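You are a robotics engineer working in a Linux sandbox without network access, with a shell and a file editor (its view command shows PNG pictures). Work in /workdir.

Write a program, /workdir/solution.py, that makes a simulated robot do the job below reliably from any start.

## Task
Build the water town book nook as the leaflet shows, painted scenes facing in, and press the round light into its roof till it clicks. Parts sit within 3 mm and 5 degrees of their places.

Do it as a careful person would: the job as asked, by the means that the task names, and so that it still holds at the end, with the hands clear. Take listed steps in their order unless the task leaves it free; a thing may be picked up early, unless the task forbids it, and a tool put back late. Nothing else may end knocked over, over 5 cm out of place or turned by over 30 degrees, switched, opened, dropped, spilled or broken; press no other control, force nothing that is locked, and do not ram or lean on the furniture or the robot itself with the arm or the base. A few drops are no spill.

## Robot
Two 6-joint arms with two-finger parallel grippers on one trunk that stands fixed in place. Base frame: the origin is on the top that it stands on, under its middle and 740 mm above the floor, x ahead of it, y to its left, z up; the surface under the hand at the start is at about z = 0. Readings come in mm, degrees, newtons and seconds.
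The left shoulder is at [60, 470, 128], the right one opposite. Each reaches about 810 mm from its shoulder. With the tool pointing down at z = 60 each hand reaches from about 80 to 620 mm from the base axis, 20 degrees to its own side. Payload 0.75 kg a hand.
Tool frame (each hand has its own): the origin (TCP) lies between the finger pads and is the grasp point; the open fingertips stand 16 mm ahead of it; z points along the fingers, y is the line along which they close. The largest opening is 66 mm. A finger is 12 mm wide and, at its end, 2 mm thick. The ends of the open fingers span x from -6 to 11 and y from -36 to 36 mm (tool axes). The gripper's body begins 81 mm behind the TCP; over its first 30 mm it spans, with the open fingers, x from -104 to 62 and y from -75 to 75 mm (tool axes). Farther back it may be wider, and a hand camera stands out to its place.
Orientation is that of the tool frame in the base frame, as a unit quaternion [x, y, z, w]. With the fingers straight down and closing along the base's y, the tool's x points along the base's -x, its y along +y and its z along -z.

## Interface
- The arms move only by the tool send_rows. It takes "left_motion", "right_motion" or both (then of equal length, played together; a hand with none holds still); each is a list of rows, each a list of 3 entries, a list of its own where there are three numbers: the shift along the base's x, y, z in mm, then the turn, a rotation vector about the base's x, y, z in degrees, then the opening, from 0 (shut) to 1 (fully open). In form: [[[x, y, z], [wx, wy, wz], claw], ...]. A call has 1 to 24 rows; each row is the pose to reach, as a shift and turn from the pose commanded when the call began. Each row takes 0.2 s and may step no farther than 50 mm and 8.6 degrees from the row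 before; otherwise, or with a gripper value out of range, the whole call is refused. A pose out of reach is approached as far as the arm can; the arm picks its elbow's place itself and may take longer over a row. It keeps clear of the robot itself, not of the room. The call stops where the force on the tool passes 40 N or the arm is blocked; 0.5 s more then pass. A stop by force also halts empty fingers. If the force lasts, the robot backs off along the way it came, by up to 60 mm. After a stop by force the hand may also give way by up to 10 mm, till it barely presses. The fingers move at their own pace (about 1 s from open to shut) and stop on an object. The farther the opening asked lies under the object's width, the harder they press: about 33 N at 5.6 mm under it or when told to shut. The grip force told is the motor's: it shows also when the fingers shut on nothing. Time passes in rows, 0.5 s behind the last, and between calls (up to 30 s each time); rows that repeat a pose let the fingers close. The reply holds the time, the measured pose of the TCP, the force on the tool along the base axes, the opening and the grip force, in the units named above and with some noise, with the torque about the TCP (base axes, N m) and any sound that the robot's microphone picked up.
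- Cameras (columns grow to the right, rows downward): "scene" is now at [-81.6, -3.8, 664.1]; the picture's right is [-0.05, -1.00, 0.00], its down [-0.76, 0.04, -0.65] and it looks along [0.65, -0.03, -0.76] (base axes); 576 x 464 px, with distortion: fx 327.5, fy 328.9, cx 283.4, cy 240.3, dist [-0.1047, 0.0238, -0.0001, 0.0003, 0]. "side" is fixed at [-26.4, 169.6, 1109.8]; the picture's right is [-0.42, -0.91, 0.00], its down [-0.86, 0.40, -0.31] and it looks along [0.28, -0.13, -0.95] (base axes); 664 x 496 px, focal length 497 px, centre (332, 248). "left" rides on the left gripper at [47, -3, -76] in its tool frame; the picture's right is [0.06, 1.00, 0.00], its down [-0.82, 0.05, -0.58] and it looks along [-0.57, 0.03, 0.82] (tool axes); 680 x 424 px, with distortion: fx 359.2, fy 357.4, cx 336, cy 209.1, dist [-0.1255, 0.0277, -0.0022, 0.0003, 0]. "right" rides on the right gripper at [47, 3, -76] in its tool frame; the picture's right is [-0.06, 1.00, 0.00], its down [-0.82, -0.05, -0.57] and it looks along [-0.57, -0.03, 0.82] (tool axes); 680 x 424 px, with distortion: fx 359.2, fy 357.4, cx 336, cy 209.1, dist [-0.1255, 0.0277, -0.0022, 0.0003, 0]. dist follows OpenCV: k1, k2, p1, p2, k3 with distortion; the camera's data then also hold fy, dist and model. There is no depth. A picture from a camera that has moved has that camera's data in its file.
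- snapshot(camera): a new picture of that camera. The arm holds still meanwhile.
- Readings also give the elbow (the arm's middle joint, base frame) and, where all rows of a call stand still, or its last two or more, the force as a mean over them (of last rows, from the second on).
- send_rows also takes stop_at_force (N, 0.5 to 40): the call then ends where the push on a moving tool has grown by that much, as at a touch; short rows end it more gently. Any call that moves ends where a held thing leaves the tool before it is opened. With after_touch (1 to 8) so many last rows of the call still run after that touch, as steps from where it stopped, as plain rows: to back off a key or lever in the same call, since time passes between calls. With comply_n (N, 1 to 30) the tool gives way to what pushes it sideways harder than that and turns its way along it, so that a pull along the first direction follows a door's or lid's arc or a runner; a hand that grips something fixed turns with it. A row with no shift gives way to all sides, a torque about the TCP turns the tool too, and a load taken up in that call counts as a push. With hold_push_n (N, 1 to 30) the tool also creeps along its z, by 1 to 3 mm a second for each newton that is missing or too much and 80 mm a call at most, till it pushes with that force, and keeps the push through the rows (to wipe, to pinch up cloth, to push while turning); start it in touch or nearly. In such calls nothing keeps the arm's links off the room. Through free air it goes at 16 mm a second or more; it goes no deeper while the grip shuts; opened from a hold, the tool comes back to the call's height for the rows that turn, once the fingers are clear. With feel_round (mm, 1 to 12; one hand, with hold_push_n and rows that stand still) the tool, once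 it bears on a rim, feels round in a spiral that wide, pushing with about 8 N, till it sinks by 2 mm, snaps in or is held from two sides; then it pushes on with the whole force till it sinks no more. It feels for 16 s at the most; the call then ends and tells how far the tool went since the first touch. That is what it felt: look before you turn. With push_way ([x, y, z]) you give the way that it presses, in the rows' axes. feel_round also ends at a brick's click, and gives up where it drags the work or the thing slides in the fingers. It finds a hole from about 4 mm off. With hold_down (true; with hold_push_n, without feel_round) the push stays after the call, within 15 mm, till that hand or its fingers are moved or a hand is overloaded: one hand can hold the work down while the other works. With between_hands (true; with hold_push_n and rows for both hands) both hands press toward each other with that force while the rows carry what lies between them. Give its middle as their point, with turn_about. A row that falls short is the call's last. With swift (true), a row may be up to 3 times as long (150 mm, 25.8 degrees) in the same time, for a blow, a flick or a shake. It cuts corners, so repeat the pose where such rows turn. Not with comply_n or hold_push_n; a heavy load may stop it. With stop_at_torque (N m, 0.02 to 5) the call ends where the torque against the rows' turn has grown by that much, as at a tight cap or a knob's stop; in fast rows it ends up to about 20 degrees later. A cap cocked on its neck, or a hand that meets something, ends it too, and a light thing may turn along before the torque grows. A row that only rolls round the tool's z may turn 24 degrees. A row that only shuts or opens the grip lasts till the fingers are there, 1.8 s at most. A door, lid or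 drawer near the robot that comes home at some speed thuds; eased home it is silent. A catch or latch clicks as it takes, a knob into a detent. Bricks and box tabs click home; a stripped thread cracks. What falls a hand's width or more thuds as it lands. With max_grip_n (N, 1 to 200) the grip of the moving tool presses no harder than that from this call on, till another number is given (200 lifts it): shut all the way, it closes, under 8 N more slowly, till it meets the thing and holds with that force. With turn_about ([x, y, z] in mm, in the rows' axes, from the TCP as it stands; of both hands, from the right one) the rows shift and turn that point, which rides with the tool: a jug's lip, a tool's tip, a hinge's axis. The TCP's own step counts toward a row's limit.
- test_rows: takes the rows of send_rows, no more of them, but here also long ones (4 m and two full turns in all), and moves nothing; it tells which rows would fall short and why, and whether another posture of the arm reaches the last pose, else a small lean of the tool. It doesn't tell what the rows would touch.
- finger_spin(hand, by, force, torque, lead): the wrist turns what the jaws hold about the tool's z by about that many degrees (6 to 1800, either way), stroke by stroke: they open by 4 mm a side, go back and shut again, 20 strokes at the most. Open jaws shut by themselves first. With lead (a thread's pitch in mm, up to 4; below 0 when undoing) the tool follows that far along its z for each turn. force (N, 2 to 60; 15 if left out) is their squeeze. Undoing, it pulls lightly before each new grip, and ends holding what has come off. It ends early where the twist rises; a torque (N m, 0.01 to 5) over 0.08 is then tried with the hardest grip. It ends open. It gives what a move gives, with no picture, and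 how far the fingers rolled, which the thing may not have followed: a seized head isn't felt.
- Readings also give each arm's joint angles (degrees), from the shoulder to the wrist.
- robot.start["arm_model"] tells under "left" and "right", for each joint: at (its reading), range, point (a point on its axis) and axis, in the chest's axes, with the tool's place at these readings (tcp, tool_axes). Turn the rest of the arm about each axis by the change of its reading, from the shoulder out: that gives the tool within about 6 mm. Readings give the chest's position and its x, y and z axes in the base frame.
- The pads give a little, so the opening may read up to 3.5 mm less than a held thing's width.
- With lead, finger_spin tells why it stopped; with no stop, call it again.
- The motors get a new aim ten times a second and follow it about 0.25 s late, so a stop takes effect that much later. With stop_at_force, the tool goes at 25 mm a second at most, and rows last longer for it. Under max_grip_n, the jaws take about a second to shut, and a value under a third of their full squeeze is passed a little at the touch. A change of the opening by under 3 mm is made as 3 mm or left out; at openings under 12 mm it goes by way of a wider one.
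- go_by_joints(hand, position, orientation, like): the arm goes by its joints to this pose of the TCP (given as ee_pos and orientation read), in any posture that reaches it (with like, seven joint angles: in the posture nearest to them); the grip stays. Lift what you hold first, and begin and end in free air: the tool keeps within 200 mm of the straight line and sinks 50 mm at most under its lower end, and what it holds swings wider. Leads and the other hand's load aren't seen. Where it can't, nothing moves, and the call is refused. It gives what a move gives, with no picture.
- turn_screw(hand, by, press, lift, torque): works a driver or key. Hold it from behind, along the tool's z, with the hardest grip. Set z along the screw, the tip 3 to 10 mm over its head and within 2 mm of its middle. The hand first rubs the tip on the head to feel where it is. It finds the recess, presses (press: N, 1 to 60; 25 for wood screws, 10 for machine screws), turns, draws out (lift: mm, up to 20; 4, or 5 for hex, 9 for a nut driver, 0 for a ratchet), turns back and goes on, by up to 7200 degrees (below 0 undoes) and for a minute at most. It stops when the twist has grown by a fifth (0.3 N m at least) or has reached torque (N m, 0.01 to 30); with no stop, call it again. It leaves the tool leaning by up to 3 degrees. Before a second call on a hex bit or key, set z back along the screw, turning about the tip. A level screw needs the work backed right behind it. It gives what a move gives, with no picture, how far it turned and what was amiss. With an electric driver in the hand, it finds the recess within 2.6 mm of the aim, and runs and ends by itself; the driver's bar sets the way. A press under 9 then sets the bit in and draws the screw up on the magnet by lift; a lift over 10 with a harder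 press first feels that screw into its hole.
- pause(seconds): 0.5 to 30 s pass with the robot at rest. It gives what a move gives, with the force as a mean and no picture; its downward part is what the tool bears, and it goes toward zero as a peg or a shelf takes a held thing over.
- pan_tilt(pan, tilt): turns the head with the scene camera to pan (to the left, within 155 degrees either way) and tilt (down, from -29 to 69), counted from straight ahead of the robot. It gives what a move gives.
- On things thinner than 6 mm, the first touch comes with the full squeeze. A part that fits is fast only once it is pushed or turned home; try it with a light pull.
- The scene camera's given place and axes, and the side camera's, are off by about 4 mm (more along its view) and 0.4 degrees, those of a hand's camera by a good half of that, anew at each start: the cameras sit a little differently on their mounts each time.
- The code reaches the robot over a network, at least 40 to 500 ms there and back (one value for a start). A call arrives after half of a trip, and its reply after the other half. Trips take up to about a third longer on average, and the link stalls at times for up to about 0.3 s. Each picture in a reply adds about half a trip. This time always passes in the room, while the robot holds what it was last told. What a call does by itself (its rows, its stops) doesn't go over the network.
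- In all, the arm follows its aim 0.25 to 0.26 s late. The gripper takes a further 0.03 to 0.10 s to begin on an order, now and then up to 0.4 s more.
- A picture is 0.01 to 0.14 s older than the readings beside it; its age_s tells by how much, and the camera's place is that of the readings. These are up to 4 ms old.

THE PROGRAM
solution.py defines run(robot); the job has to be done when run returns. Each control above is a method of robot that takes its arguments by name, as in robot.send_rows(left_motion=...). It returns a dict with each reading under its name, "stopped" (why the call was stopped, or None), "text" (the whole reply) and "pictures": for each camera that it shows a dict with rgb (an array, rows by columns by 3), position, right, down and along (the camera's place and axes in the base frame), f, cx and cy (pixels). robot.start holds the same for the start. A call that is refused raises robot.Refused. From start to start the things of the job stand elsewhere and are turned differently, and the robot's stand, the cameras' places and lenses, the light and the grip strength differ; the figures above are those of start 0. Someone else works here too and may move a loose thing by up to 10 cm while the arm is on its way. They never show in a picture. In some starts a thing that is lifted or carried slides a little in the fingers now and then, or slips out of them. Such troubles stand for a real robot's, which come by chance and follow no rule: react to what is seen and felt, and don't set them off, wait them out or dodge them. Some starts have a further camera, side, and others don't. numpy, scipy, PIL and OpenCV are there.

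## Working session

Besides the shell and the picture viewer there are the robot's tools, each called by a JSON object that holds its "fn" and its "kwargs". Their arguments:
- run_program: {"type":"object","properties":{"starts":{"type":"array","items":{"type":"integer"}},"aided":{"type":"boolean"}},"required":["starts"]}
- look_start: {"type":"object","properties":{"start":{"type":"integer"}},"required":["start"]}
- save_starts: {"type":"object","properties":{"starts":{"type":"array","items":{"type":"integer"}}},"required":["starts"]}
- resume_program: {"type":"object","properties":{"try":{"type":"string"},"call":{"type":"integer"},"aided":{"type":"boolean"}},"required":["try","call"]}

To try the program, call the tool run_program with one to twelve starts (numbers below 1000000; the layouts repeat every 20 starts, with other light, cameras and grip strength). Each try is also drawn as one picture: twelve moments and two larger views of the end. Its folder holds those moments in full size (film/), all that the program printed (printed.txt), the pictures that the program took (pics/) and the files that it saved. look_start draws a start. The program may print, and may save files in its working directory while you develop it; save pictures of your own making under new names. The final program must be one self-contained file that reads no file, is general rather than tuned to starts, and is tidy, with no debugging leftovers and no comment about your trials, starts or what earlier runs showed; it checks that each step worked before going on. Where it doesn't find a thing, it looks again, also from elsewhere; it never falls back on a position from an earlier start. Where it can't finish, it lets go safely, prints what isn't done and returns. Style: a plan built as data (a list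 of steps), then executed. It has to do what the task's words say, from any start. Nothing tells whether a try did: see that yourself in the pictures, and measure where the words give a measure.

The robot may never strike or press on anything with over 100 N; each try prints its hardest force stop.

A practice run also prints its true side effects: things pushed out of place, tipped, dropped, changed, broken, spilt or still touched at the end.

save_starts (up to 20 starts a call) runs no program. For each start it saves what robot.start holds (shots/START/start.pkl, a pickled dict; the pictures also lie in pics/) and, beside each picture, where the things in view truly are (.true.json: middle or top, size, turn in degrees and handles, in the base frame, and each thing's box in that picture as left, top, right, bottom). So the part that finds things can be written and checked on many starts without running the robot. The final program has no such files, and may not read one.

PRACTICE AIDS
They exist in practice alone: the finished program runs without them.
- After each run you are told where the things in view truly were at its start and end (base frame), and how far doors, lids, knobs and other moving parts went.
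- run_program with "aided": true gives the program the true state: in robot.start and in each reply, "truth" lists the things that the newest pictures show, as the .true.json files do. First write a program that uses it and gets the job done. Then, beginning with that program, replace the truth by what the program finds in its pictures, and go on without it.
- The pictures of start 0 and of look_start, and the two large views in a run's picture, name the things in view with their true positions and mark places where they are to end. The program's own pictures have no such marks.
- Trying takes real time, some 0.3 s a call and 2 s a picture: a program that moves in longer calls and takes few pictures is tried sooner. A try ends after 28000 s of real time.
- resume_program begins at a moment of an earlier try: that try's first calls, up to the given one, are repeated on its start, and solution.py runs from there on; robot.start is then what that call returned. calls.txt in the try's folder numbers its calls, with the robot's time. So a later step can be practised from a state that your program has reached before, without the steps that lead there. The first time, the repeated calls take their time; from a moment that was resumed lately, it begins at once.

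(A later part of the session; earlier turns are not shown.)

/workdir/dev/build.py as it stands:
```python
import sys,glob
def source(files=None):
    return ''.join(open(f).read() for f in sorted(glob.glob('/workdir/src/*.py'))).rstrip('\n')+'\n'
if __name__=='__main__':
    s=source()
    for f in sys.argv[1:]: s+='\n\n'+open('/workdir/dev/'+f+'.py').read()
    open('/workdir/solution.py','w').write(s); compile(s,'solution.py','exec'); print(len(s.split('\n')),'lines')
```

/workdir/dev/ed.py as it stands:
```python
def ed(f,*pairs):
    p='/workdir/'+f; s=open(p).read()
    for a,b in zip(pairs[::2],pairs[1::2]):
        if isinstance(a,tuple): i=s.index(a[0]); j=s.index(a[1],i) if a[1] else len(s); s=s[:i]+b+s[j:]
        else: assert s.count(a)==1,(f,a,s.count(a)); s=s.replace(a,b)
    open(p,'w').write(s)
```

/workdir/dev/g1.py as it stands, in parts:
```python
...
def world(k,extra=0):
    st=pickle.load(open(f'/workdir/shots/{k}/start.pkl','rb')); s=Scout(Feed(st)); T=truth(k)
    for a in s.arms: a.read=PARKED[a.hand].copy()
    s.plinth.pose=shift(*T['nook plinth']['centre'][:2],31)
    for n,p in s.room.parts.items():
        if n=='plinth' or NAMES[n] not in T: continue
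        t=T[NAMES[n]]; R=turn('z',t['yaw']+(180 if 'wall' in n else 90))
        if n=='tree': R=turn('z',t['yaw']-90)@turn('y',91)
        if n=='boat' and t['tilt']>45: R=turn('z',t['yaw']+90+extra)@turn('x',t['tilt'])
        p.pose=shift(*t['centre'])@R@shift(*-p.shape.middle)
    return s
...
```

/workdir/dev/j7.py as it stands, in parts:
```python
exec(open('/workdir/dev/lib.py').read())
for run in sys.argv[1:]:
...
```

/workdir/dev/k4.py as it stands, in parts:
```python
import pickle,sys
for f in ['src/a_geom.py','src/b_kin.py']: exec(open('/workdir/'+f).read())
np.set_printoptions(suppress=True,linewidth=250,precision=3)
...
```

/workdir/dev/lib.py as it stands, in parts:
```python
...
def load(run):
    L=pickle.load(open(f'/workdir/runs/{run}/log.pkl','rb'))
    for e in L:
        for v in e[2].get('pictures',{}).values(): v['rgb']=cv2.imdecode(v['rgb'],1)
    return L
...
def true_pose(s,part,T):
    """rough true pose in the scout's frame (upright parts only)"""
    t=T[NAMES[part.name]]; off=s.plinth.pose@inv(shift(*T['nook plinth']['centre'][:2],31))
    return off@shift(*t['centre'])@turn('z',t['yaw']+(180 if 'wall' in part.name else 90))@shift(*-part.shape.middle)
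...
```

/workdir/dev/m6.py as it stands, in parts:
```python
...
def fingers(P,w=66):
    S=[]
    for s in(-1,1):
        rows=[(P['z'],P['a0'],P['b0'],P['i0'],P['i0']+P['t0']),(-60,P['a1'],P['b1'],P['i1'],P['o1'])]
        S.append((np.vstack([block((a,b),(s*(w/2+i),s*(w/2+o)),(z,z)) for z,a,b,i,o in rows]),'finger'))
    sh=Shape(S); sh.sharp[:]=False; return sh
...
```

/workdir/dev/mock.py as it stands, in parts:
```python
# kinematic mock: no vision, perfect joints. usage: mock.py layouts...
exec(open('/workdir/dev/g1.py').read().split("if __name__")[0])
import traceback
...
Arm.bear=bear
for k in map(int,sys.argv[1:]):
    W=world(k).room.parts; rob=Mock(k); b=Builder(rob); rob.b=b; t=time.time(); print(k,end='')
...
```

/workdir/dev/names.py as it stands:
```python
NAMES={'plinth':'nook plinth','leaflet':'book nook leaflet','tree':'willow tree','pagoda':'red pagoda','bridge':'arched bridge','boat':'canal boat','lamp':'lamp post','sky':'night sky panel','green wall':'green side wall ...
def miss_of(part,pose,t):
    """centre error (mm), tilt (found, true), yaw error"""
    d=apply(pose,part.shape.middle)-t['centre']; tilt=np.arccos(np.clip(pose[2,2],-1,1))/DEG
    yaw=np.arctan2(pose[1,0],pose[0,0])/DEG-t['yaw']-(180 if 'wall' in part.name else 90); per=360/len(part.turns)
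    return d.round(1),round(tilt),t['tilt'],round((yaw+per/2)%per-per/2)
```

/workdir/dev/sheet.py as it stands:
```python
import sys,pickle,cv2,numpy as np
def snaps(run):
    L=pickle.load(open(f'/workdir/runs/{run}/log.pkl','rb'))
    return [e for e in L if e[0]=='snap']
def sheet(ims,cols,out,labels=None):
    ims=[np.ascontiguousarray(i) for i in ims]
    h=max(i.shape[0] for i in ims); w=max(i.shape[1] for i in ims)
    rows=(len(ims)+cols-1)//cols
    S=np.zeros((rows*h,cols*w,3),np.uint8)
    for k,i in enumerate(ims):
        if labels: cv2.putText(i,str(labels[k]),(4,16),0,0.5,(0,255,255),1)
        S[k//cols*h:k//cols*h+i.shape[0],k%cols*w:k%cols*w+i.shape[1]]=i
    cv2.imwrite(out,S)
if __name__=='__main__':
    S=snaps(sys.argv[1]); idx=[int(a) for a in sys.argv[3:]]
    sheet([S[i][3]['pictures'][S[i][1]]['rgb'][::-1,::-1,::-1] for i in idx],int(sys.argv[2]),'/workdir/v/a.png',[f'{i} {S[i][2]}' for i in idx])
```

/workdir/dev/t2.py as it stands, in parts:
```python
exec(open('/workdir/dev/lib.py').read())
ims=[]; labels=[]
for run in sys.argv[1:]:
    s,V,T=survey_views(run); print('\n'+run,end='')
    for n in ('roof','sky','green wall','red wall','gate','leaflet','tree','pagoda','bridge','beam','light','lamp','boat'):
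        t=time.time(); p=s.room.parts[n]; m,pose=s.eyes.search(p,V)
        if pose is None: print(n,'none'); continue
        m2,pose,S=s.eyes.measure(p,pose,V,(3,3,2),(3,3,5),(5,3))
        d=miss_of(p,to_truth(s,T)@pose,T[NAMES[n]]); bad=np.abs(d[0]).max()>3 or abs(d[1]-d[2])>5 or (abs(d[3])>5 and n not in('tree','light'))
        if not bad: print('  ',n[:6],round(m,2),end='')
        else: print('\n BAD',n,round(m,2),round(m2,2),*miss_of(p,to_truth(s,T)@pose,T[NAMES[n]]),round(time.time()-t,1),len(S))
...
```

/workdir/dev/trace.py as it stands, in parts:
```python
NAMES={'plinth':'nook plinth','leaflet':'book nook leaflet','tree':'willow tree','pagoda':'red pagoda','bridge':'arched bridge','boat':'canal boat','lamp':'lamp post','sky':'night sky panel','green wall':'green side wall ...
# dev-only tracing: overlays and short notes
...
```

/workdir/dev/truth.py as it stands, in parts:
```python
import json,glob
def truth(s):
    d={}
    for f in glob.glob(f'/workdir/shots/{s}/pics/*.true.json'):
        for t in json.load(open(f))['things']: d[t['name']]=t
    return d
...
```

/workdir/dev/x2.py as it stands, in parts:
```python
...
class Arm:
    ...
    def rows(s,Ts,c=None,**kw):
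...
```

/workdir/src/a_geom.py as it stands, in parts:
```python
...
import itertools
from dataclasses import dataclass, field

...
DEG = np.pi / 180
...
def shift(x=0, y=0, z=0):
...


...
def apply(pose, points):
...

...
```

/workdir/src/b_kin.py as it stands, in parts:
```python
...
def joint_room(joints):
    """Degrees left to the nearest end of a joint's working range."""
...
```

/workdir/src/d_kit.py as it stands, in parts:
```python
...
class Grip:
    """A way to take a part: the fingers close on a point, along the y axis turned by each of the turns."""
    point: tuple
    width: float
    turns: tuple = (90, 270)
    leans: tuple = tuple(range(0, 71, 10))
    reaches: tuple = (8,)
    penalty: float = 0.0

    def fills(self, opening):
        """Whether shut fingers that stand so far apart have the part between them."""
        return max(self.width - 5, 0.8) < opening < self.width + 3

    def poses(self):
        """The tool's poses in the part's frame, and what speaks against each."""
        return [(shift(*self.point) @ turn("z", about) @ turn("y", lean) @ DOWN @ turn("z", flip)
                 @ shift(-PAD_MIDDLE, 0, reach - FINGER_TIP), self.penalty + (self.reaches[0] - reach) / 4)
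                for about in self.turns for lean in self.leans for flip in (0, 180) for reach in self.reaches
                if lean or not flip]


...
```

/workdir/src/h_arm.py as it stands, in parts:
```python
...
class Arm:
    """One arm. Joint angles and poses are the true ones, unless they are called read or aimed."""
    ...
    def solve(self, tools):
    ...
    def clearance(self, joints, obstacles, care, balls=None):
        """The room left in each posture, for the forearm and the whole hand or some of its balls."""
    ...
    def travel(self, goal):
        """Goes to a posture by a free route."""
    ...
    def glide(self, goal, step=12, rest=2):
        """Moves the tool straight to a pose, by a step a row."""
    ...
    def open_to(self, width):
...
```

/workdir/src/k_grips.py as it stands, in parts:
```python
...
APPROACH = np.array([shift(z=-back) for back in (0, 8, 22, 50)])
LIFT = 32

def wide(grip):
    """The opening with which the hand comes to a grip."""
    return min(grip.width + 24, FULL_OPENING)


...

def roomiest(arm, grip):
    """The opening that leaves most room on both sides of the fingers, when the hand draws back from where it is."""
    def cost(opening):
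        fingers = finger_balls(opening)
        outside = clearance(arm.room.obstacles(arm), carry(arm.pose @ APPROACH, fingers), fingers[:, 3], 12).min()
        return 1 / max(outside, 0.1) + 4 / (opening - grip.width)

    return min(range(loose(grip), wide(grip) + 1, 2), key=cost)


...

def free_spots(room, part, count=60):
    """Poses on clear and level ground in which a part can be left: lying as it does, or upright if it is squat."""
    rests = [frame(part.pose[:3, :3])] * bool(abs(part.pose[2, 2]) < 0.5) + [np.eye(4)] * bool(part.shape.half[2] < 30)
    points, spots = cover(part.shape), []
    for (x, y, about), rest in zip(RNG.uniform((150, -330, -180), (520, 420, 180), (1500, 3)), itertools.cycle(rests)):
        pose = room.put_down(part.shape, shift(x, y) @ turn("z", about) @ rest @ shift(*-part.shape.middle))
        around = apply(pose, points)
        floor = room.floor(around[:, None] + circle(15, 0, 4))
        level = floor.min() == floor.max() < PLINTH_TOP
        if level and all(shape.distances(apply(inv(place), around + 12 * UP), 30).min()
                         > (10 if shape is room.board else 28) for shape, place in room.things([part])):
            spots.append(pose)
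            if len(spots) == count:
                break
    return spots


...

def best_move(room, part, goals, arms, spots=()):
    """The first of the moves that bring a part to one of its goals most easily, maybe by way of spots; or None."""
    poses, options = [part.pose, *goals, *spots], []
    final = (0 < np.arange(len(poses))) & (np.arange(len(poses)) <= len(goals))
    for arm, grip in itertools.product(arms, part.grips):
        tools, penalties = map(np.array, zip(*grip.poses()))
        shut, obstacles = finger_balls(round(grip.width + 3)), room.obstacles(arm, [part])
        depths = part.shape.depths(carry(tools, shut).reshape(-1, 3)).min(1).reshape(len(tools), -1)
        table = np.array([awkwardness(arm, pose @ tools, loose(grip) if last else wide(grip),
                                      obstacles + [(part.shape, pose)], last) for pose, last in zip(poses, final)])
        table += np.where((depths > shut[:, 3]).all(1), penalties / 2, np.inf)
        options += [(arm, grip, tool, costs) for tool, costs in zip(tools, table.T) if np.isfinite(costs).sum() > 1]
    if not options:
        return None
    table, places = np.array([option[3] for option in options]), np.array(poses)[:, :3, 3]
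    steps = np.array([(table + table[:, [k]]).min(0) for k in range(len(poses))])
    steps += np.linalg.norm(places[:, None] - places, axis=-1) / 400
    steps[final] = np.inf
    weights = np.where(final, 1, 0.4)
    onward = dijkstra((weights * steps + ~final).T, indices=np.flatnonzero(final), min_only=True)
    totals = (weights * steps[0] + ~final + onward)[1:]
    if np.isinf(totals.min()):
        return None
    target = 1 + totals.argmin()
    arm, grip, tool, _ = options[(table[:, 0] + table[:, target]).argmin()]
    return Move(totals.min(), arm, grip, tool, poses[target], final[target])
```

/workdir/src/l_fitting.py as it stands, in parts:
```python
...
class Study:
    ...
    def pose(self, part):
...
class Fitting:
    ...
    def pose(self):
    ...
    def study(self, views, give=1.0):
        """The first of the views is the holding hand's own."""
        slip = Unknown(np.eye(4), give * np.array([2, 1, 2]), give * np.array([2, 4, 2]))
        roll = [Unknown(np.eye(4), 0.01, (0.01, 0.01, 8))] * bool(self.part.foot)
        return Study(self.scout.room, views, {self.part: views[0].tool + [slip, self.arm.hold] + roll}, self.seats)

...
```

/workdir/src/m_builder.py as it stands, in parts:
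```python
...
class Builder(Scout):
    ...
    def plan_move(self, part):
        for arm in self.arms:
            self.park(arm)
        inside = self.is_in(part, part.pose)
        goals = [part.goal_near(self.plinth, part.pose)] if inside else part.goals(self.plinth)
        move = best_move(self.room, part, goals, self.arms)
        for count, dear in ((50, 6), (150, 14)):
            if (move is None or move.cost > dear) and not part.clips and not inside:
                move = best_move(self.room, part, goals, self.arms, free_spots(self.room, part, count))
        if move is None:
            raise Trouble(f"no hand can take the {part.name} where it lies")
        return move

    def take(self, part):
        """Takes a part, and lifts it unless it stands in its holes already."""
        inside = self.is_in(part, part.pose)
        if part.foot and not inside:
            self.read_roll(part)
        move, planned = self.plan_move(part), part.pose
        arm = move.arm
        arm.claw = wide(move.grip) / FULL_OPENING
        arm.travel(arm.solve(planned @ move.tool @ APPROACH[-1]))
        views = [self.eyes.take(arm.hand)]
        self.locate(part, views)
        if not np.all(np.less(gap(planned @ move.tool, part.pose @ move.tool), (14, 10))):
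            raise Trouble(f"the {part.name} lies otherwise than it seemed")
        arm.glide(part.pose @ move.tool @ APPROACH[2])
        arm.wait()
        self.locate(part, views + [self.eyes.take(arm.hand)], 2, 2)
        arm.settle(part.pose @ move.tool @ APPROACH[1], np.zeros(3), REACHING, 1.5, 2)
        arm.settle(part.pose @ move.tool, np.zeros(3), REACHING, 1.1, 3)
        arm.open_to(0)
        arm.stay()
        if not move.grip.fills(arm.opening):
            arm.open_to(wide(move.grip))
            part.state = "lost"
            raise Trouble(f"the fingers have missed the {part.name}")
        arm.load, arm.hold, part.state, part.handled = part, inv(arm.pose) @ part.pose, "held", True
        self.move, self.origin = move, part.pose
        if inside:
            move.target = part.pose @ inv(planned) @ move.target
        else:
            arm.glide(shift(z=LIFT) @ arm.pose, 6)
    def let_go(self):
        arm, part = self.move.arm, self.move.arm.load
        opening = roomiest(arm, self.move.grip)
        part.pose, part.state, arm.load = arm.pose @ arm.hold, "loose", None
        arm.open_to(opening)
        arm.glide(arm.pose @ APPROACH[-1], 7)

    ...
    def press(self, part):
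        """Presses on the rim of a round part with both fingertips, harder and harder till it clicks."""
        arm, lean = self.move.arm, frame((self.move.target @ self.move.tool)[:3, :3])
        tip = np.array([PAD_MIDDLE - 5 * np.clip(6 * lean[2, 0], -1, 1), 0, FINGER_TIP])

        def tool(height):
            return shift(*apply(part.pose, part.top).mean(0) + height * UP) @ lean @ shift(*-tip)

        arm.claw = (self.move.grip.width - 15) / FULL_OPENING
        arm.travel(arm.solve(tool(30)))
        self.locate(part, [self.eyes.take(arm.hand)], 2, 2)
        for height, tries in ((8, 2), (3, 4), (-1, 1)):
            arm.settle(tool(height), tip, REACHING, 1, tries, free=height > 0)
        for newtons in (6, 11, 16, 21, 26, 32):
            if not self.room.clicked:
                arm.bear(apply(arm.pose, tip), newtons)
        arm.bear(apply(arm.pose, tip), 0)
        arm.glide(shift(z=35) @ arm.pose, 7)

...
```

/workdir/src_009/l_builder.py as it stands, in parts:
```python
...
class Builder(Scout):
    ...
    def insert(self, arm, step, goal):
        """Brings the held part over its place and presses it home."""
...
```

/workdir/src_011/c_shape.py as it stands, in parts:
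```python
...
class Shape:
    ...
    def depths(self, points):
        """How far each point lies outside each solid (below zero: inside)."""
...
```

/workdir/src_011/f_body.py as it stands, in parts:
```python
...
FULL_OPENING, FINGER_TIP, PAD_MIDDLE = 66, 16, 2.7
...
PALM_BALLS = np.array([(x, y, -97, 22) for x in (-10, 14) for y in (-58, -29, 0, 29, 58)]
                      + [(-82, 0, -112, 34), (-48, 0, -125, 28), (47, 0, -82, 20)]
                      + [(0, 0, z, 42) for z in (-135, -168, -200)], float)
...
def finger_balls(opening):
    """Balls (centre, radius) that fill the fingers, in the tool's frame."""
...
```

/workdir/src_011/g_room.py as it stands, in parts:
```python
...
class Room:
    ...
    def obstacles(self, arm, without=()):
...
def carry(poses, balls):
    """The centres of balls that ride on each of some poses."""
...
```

```bash
cd /workdir && export OMP_NUM_THREADS=1 OPENBLAS_NUM_THREADS=1 && python - <<'E'
import sys; sys.path.insert(0,'/workdir/dev')
from ed import ed
ed('src/l_fitting.py','give * np.array([2, 4, 2]))','give * np.array([1.2, 4, 1]))')
E
(timeout 560 python dev/mock.py 0 1 2 3 4 5 6 7 8 9 > /tmp/m1.txt 2>&1 &) ; timeout 560 python dev/mock.py 10 11 12 13 14 15 16 17 18 19 > /tmp/m2.txt 2>&1; sleep 15; cat /tmp/m1.txt /tmp/m2.txt | sed -e 's/([-0-9,]*)//g' | cut -c1-330
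```

```text
0 tre:r110> tre:r60 pag:l30 bri:r10 boa:l10 lam:r20 sky:l30 gre:l10 red:r10 gat:l20 bea:r10 roo:r10 lig:l30 | clock 1079 calls 358 pics 164 cpu 34
1 tre:l90> tre:l50 pag:l30 bri:r10 boa:l30 lam:r20 sky:l30 gre:l10 red:r10 gat:l20 bea:r10 roo:r10 lig:l30 | clock 1078 calls 357 pics 164 cpu 33
2 tre:r90> tre:l40 pag:l30 bri:r10 boa:r0 lam:r20 sky:l30 gre:l10 red:r10 gat:l20 bea:r10 roo:r10 lig:l30 | clock 1081 calls 359 pics 164 cpu 34
3 tre:l100> tre:l50 pag:l30 bri:r10 boa:r10 lam:r20 sky:l30 gre:l10 red:r10 gat:l20 bea:r10 roo:r10 lig:l30 | clock 1063 calls 358 pics 164 cpu 30
4 tre:l60 pag:l10 bri:r10 boa:l0 lam:l0 sky:l10 gre:l10 red:r20 gat:l10 bea:r30 roo:r30 lig:l10 | clock 1058 calls 345 pics 160 cpu 24
5 tre:l90> tre:l60 pag:l30 bri:r10 boa:l10 lam:r20 sky:l30 gre:l10 red:r10 gat:l20 bea:r10 roo:r10 lig:l30 | clock 1101 calls 365 pics 164 cpu 30
6 tre:l90> tre:l50 pag:l30 bri:r10 boa:l10 lam:r20 sky:l30 gre:l10 red:r10 gat:l20 bea:r10 roo:r10 lig:l30 | clock 1095 calls 362 pics 164 cpu 31
7 tre:l100> tre:r40 pag:l30 bri:r10 boa:l10 lam:r20 sky:l30 gre:l10 red:r10 gat:l20 bea:r10 roo:r10 lig:l30 | clock 1123 calls 365 pics 164 cpu 34
8 tre:l70> tre:l50 pag:l10 bri:r10 boa:l10 lam:l10 sky:l20 gre:l10 red:r10 gat:l10 bea:r20 roo:r20 lig:l10 | clock 1145 calls 380 pics 164 cpu 35
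9 tre:l50 pag:r10 bri:r10 boa:l20 lam:r10 sky:r50 gre:l30 red:r0 gat:l30 bea:r10 roo:r0 lig:l30light: the left arm cannot go straight there
 | clock 1044 calls 354 pics 158 cpu 27
10 tre:l90> tre:l50 pag:l30 bri:r10 boa:r10 lam:r20 sky:l30 gre:l10 red:r10 gat:l20 bea:r10 roo:r10 lig:l30 | clock 1077 calls 361 pics 164 cpu 33
11tree: no hand can take the tree where it lies
tree: no hand can take the tree where it lies
tree: no hand can take the tree where it lies
tree: no hand can take the tree where it lies
 !!FAILED tree
 pag:l30 bri:r10 boa:l10 lam:r20 sky:l30 gre:l10 red:r10 gat:l20 bea:r10 roo:r10 lig:l30 | clock 1087 calls 345 pics 155 cpu 66
12 tre:l90> tre:l40 pag:r10 bri:r10 boa:r0 lam:r20 sky:l30 gre:l10 red:r10 gat:l20 bea:r10 roo:r10 lig:l30 | clock 1095 calls 360 pics 164 cpu 30
13 tre:l90> tre:l50 pag:r30 bri:r10 boa:l20 lam:r20 sky:l30 gre:l10 red:r10 gat:l20 bea:r10 roo:r10 lig:l30 | clock 1099 calls 361 pics 164 cpu 28
14 tre:r60 pag:r20 bri:r10 boa:r0 lam:r20 sky:l30 gre:l10 red:r10 gat:l20 bea:r10 roo:r10 lig:l30 | clock 1055 calls 350 pics 160 cpu 25
15 tre:l100> tre:l50 pag:l20 bri:r10 boa:l0 lam:r20 sky:l30 gre:l10 red:r10 gat:l20 bea:r10 roo:r10 lig:l30 | clock 1124 calls 370 pics 164 cpu 32
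16 tre:l90> tre:l50 pag:l40 bri:l10 boa:l90> boa:r35> boa:l0 lam:l0 sky:l10 gre:l10 red:r20 gat:l10 bea:r30 roo:r30 lig:l10 | clock 1222 calls 401 pics 168 cpu 38
17 tre:l40 pag:r10 bri:r10 boa:l10 lam:r20 sky:l30 gre:l10 red:r10 gat:l20 bea:r10 roo:r10 lig:l30 | clock 1113 calls 356 pics 160 cpu 29
18 tre:l100> tre:l50 pag:r20 bri:r10boat: no hand can take the boat where it lies
boat: no hand can take the boat where it lies
boat: no hand can take the boat where it lies
boat: no hand can take the boat where it lies
 !!FAILED boat
 lam:r20 sky:l30 gre:l10 red:r10 gat:l20 bea:r20 roo:r10 lig:l30 | clock 1036 calls 339 pics 153 cpu 53
19 tre:l50 pag:l30 bri:r10 boa:l10 lam:r20 sky:l30 gre:l10 red:r10 gat:l20 bea:r10 roo:r10 lig:l30 | clock 1055 calls 346 pics 160 cpu 26
```

```bash
cd /workdir && export OMP_NUM_THREADS=1 OPENBLAS_NUM_THREADS=1 && ls shots/11 shots/11/pics shots/18/pics && python - <<'E'
exec(open('/workdir/dev/lib.py').read())
import json
ims=[]
for k,n in ((11,'willow tree'),(18,'canal boat'),(16,'canal boat')):
    T=truth(k); print(k,T[n],T['nook plinth']['centre'])
    for cam in ('scene','left','right','side'):
        f=f'/workdir/shots/{k}/pics/000_{cam}.png'
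        if not os.path.exists(f): continue
        J=json.load(open(f.replace('.png','.true.json')))
        J=J if isinstance(J,list) else J.get('things',J)
        for t in J:
            if t['name']==n:
                l,tp,r,b=t['box']; c=((l+r)/2,(tp+b)/2); im=cv2.imread(f); z=3.5
                ims.append(cv2.warpAffine(im,np.array([[z,0,220-z*c[0]],[0,z,220-z*c[1]]]),(440,440),flags=cv2.INTER_CUBIC)); print(' ',cam)
from sheet import sheet; sheet(ims,3,'/workdir/v/a.png')
E
```

```text
shots/11:
pics
start.pkl

shots/11/pics:
000_left.json
000_left.png
000_left.true.json
000_right.json
000_right.png
000_right.true.json
000_scene.json
000_scene.png
000_scene.true.json
000_side.json
000_side.png
000_side.true.json

shots/18/pics:
000_left.json
000_left.png
000_left.true.json
000_right.json
000_right.png
000_right.true.json
000_scene.json
000_scene.png
000_scene.true.json
000_side.json
000_side.png
000_side.true.json
11 {'name': 'willow tree', 'centre': [481.0, 344.0, 27.0], 'size': [36.0, 36.0, 96.0], 'yaw': -130.0, 'tilt': 91, 'foot_top_z': [8.0, 46.0], 'box': [320, 138, 382, 207]} [320.0, -35.0, 20.0]
  scene
  leftTraceback (most recent call last):
  File "<stdin>", line 13, in <module>
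KeyError: 'box'
```

```bash
cd /workdir && export OMP_NUM_THREADS=1 OPENBLAS_NUM_THREADS=1 && python - <<'E'
exec(open('/workdir/dev/lib.py').read())
import json
ims=[]
for k,n in ((11,'willow tree'),(18,'canal boat'),(16,'canal boat')):
    T=truth(k); print(k,T[n],T['nook plinth']['centre'])
    for cam in ('scene','left','right','side'):
        f=f'/workdir/shots/{k}/pics/000_{cam}.png'
        if not os.path.exists(f): continue
        J=json.load(open(f.replace('.png','.true.json')))
        J=J if isinstance(J,list) else J.get('things',J)
        for t in J:
            if t['name']==n and 'box' in t and (cam in('scene','side') ):
                l,tp,r,b=t['box']; c=((l+r)/2,(tp+b)/2); im=cv2.imread(f); z=3.5
                ims.append(cv2.warpAffine(im,np.array([[z,0,220-z*c[0]],[0,z,220-z*c[1]]]),(440,440),flags=cv2.INTER_CUBIC)); print(' ',cam)
from sheet import sheet; sheet(ims,3,'/workdir/v/a.png')
E
```

```text
11 {'name': 'willow tree', 'centre': [481.0, 344.0, 27.0], 'size': [36.0, 36.0, 96.0], 'yaw': -130.0, 'tilt': 91, 'foot_top_z': [8.0, 46.0], 'box': [320, 138, 382, 207]} [320.0, -35.0, 20.0]
  scene
  side
18 {'name': 'canal boat', 'centre': [256.0, 401.0, 10.0], 'size': [18.0, 44.0, 37.0], 'yaw': -69.0, 'tilt': 101, 'foot_top_z': [-2.0, 22.0]} [320.0, -35.0, 20.0]
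  scene
  side
16 {'name': 'canal boat', 'centre': [189.0, 251.0, 9.0], 'size': [18.0, 44.0, 37.0], 'yaw': -21.0, 'tilt': 90, 'foot_top_z': [0.0, 18.0]} [320.0, 65.0, 20.0]
  scene
  side
```

View /workdir/v/a.png

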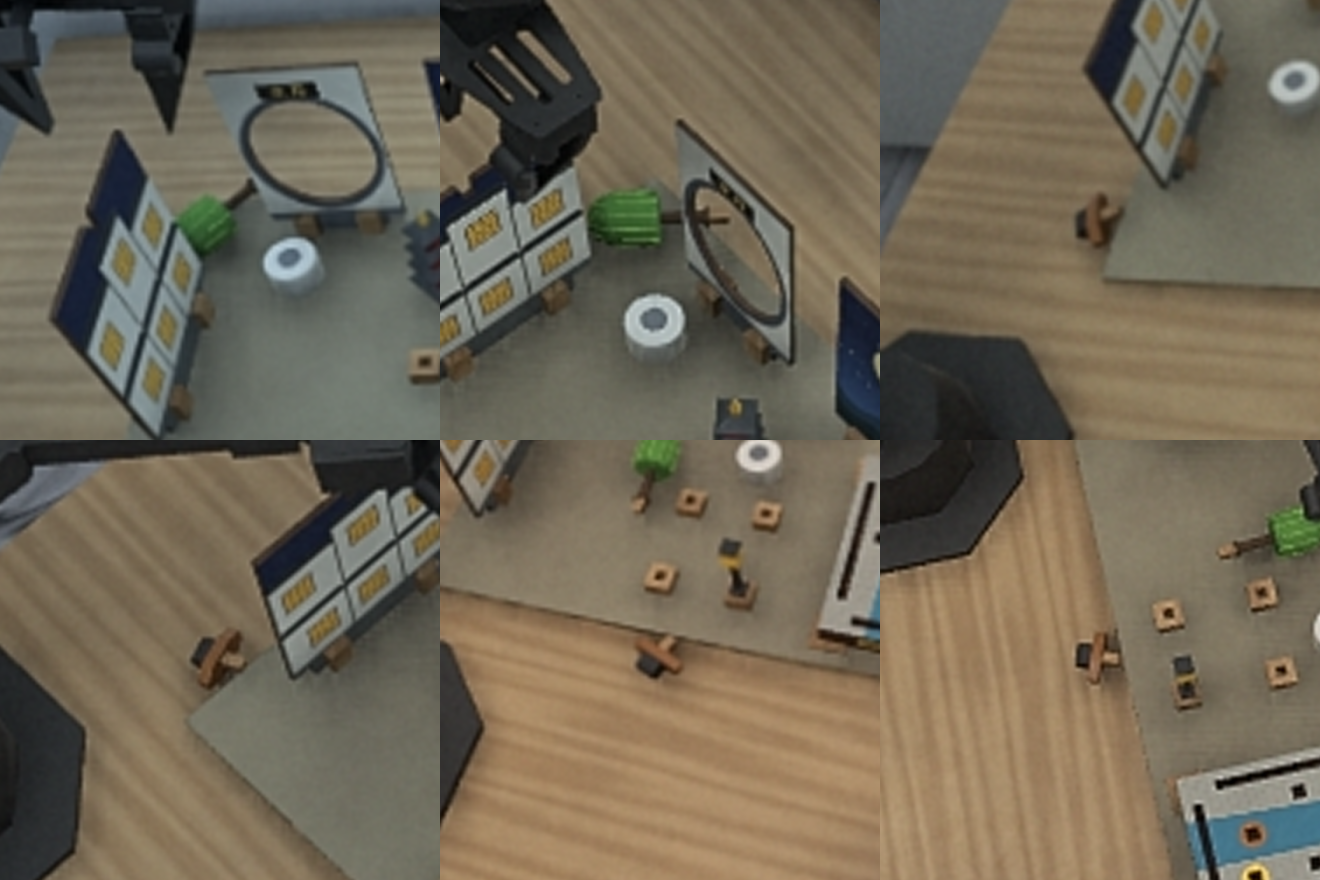

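```bash
cd /workdir && export OMP_NUM_THREADS=1 OPENBLAS_NUM_THREADS=1 && cat > /tmp/g4.py <<'E'
exec(open('/workdir/dev/g1.py').read().split("if __name__")[0])
def table(s,part,grip,arm,top=5):
    tools,pen=map(np.array,zip(*grip.poses())); obst=s.room.obstacles(arm,[part])+[(part.shape,part.pose)]
    lab=[(a,l,f,r) for a in grip.turns for l in grip.leans for f in (0,180) for r in grip.reaches if l or not f]
    shut=finger_balls(round(grip.width+3)); ok=(part.shape.depths(carry(tools,shut).reshape(-1,3)).min(1).reshape(len(tools),-1)>shut[:,3]).all(1)
    T=part.pose@tools; fingers=finger_balls(round(wide(grip))); rows=[]
    for i in np.flatnonzero((T[:,2,2]<-.15)&(abs(T[:,2,1])<.55)):
        ways=np.concatenate([T[i]@APPROACH,[shift(z=LIFT)@T[i]]]); J=arm.solve(ways)
        f=clearance(obst,carry(ways[:-1],fingers),fingers[:,3],8).min(); p=arm.clearance(J[:-1],obst,20,PALM_BALLS).min(); r=joint_room(J).min()
        rows.append((min(f*3,p,r*2,99*ok[i]-1),lab[i],round(f,1),round(p,1),round(r,1),bool(ok[i]),'worldlean %.0f'%(np.arccos(-T[i,2,2])/DEG),(J[0]/DEG).round()))
    for r in sorted(rows,key=lambda r:-r[0])[:top]: print('   ',*r[1:])
ra=tuple(range(0,360,15))
s=world(11); p=s.room.parts['tree']; print(apply(p.pose,[(0,0,0),(0,0,96)]))
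for g in (p.grips[0],Grip((0,0,78),35,ra,tuple(range(0,131,10)),(7,3)),Grip((0,0,56),35,ra,tuple(range(0,181,10)),(7,3)),Grip((0,0,36),8,ra,tuple(range(0,181,10)),(5,))):
    print(g.point); table(s,p,g,s.arms[0],3)
for extra in (0,180):
  s=world(18,extra); p=s.room.parts['boat']; print(apply(p.pose,[(0,0,0),(0,0,37)]))
  for g in (p.grips[1],Grip((0,0,19),44,leans=tuple(range(0,181,5)),reaches=(4,2))):
    print(g.point); table(s,p,g,s.arms[0],4)
E
python /tmp/g4.py
```

```text
[[517.76 313.15  27.84]
 [444.24 374.85  26.16]]
(0, 0, 66)
    (210, 90, 0, 3) -0.7 16.2 31.1 True worldlean 30 [ -4.  32.  85. -25.  81.  44.]
    (210, 90, 180, 3) -0.7 15.6 30.8 True worldlean 30 [  -4.   31.   87.  -25.   81. -135.]
    (210, 100, 180, 3) -1.2 17.5 20.3 True worldlean 31 [  -6.   37.   77.  -19.   91. -139.]
(0, 0, 78)
    (195, 100, 0, 3) 3.4 -0.2 32.4 True worldlean 17 [-11.  29.  87.  -9.  79.  33.]
    (195, 100, 0, 7) 1.9 -1.1 33.2 True worldlean 17 [-11.  29.  87.  -9.  79.  33.]
    (195, 100, 180, 3) 1.3 -1.5 20.9 True worldlean 17 [ -11.   28.   88.   -8.   79. -146.]
(0, 0, 56)
    (195, 90, 180, 3) 6.7 -0.7 23.1 True worldlean 15 [ -10.   26.   92.  -14.   70. -144.]
    (195, 90, 180, 7) 2.8 -1.2 23.2 True worldlean 15 [ -10.   26.   92.  -14.   69. -144.]
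    (180, 90, 180, 3) 4.1 -1.5 12.3 True worldlean 1 [ -16.   21.   98.   -0.   60. -156.]
(0, 0, 36)
    (210, 100, 0, 5) 4.3 16.5 16.0 True worldlean 31 [ -8.  43.  67. -20.  95.  37.]
    (210, 100, 180, 5) 4.2 16.9 16.6 True worldlean 31 [  -8.   42.   69.  -20.   94. -142.]
    (210, 90, 0, 5) 3.3 15.8 28.9 True worldlean 30 [ -6.  37.  78. -25.  83.  41.]
[[249.49 417.95  13.53]
 [262.51 384.05   6.47]]
(0, 0, 19)
    (90, 90, 0, 2) -1.9 -19.7 22.9 True worldlean 11 [ -27.   -7.  142.    9.   53. -144.]
    (90, 90, 0, 4) -1.7 -19.7 22.7 True worldlean 11 [ -27.   -7.  142.    9.   53. -144.]
    (90, 90, 180, 2) -2.0 -25.1 23.5 True worldlean 11 [-27.  -6. 141.   9.  53.  36.]
    (90, 90, 180, 4) -1.8 -25.1 23.3 True worldlean 11 [-27.  -6. 142.   9.  53.  36.]
(0, 0, 19)
    (90, 135, 180, 2) 1.4 8.7 6.3 True worldlean 34 [ 15. -14. 159. -52.  44. 125.]
    (90, 135, 0, 2) 1.4 8.3 6.0 True worldlean 34 [ 16. -13. 159. -53.  45. -53.]
    (90, 140, 180, 2) 1.4 3.5 5.4 True worldlean 39 [ 20. -11. 160. -58.  48. 136.]
    (90, 130, 180, 2) 1.0 4.6 7.5 True worldlean 29 [  9. -16. 157. -46.  42. 114.]
[[262.51 384.05  13.53]
 [249.49 417.95   6.47]]
(0, 0, 19)
    (90, 65, 0, 2) 1.5 7.1 5.9 True worldlean 36 [ 17. -13. 159. -55.  46. 130.]
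    (90, 65, 180, 2) 1.5 6.3 5.7 True worldlean 36 [ 19. -12. 159. -55.  46. -48.]
    (90, 70, 0, 2) 1.2 10.9 7.0 True worldlean 31 [ 12. -15. 158. -48.  43. 119.]
    (90, 70, 180, 2) 1.1 11.1 6.6 True worldlean 31 [ 13. -15. 158. -49.  43. -59.]
(0, 0, 19)
    (90, 65, 0, 2) 1.5 7.1 5.9 True worldlean 36 [ 17. -13. 159. -55.  46. 130.]
    (90, 65, 180, 2) 1.5 6.3 5.7 True worldlean 36 [ 19. -12. 159. -55.  46. -48.]
    (90, 70, 0, 2) 1.2 10.9 7.0 True worldlean 31 [ 12. -15. 158. -48.  43. 119.]
    (90, 70, 180, 2) 1.1 11.1 6.6 True worldlean 31 [ 13. -15. 158. -49.  43. -59.]
```

```bash
cd /workdir && export OMP_NUM_THREADS=1 OPENBLAS_NUM_THREADS=1 && python - <<'E'
import sys; sys.path.insert(0,'/workdir/dev')
from ed import ed
ed('src/a_geom.py','from dataclasses import dataclass, field','from dataclasses import dataclass, field, replace')
ed('src/d_kit.py','''    penalty: float = 0.0

''','''    penalty: float = 0.0
    spare: int = 24  # how much wider than that the hand comes to it

    @property
    def wide(self):
        return min(self.width + self.spare, FULL_OPENING)

    @property
    def loose(self):
        """The least opening with which the hand leaves it."""
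        return max(self.width + 6, 15)

''')
ed('src/k_grips.py',('def wide(grip):','def roomiest'),'',
 'range(loose(grip), wide(grip) + 1, 2)','range(grip.loose, grip.wide + 1, 2)',
 'loose(grip) if last else wide(grip)','grip.loose if last else grip.wide',
 'def best_move(room, part, goals, arms, spots=()):','def best_move(room, part, grips, goals, spots):',
 'itertools.product(arms, part.grips)','itertools.product(room.arms.values(), grips)',
 'def free_spots(room, part, count=60):','def free_spots(room, part, count):')
ed('src/m_builder.py',('        move = best_move(self.room, part, goals, self.arms)\n','        if move is None:\n'),
'''        move = best_move(self.room, part, part.grips, goals, [])
        for dear, count, spare in ((6, 50, 24), (14, 150, 12)):
            if move is None or move.cost > dear:
                spots = [] if part.clips or inside else free_spots(self.room, part, count)
                move = best_move(self.room, part, [replace(grip, spare=spare) for grip in part.grips], goals, spots)
''','arm.claw = wide(move.grip) / FULL_OPENING','arm.claw = move.grip.wide / FULL_OPENING','arm.open_to(wide(move.grip))','arm.open_to(move.grip.wide)')
ed('dev/g1.py',"t['yaw']+90+extra","t['yaw']+270+extra")
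ed('dev/mock.py',"for k in map(int,sys.argv[1:]):","""_g=Arm.glide
def gl(a,goal,*r,**k):
    try: _g(a,goal,*r,**k)
    except Trouble: print('\\nGLIDE',traceback.extract_stack()[-2].name,(a.joints/DEG).round(),(a.solve(goal)/DEG).round()); raise
Arm.glide=gl
for k in map(int,sys.argv[1:]):""")
E
grep -n "wide(\|loose(" src/*.py; (timeout 560 python dev/mock.py 9 16 > /tmp/m1.txt 2>&1 &) ; timeout 560 python dev/mock.py 11 18 > /tmp/m2.txt 2>&1; sleep 5; cat /tmp/m1.txt /tmp/m2.txt | sed -e 's/([-0-9,]*)//g' | cut -c1-330
```

```text
src/d_kit.py:176:    def wide(self):
src/d_kit.py:180:    def loose(self):
9 tre:l50 pag:r10 bri:r10 boa:l20 lam:r10 sky:r50 gre:l30 red:r0 gat:l30 bea:r10 roo:r0 lig:l30
GLIDE press [-66.  37.  38.   3.  77.  -6.] [-66.  48.  11.   3.  93.  -5.]
light: the left arm cannot go straight there
 | clock 1020 calls 340 pics 158 cpu 24
16 tre:l90> tre:l50 pag:l40 bri:l10 boa:l55> boa:l0 lam:l0 sky:l10 gre:l10 red:r20 gat:l10 bea:r30 roo:r30 lig:l10 | clock 1189 calls 390 pics 166 cpu 30
11 tre:l100> tre:r50 pag:l30 bri:r10 boa:l10 lam:r20 sky:l30 gre:l10 red:r10 gat:l20 bea:r10 roo:r10 lig:l30 | clock 1090 calls 359 pics 164 cpu 32
18 tre:l80> tre:l60 pag:r20 bri:r10 boa:l65> boa:l10 lam:r20 sky:l30 gre:l10 red:r10 gat:l20 bea:r20 roo:r10 lig:l30 | clock 1147 calls 381 pics 166 cpu 32
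```

```bash
cd /workdir && export OMP_NUM_THREADS=1 OPENBLAS_NUM_THREADS=1 && python - <<'E'
import sys; sys.path.insert(0,'/workdir/dev')
from ed import ed
ed('src/m_builder.py','arm.travel(arm.solve(tool(30)))','arm.travel(arm.solve(tool(8) @ APPROACH[2]))',
 'arm.glide(shift(z=35) @ arm.pose, 7)','arm.glide(arm.pose @ APPROACH[-1], 7)')
E
(timeout 500 python dev/t2.py 007_start0 007_start1 007_start2 > /tmp/m1.txt 2>&1 &) ; timeout 500 python dev/t2.py 007_start3 007_start4 007_start5 > /tmp/m2.txt 2>&1; sleep 10; cat /tmp/m1.txt /tmp/m2.txt; python dev/mock.py 9 | sed -e 's/([-0-9,]*)//g'
```

```text
007_start0   roof 0.83   sky 0.78   green  0.62   red wa 0.86   gate 0.71
 BAD leaflet 0.65 0.62 [  6.5 -41.5  -0.8] 3 0 0 4.6 18
   tree 0.68   pagoda 0.69   bridge 0.77   beam 0.8
 BAD light 0.79 0.77 [ 1.4  0.1 -3.1] 20 21 9 1.3 1
   lamp 0.71   boat 0.69
007_start1   roof 0.82   sky 0.78   green  0.6   red wa 0.85   gate 0.72
 BAD leaflet 0.9 0.9 [3.3 0.4 2.1] 1 0 0 3.2 15
   tree 0.71   pagoda 0.62   bridge 0.79   beam 0.82   light 0.9   lamp 0.7   boat 0.63
007_start2   roof 0.85   sky 0.76   green  0.7   red wa 0.85   gate 0.78
 BAD leaflet 0.32 0.32 [ -11.  -504.1   -1.5] 1 0 -89 4.3 6
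   tree 0.67   pagoda 0.66   bridge 0.82   beam 0.83   light 0.86   lamp 0.74   boat 0.67
007_start3   roof 0.79   sky 0.72   green  0.59   red wa 0.84   gate 0.7   leafle 0.93   tree 0.66   pagoda 0.63   bridge 0.71   beam 0.85   light 0.84   lamp 0.66   boat 0.69
007_start4   roof 0.84   sky 0.81   green  0.62   red wa 0.8   gate 0.66
 BAD leaflet 0.91 0.91 [3.1 0.3 2.3] 1 0 0 3.5 16
   tree 0.62   pagoda 0.59   bridge 0.83
 BAD beam 0.48 0.49 [-9.2 -1.4  0.4] 4 0 1 2.3 3
   light 0.9   lamp 0.71   boat 0.73
007_start5   roof 0.79   sky 0.81   green  0.64   red wa 0.82   gate 0.73   leafle 0.91   tree 0.69   pagoda 0.66   bridge 0.72   beam 0.84   light 0.87   lamp 0.64   boat 0.659 tre:l50 pag:r10 bri:r10 boa:l20 lam:r10 sky:r50 gre:l30 red:r0 gat:l30 bea:r10 roo:r0 lig:l30 | clock 1016 calls 337 pics 160 cpu 25
```

```bash
cd /workdir && python dev/build.py rec trace e2 && rm -rf src_012 && cp -r src src_012
```

```text
2360 lines
```

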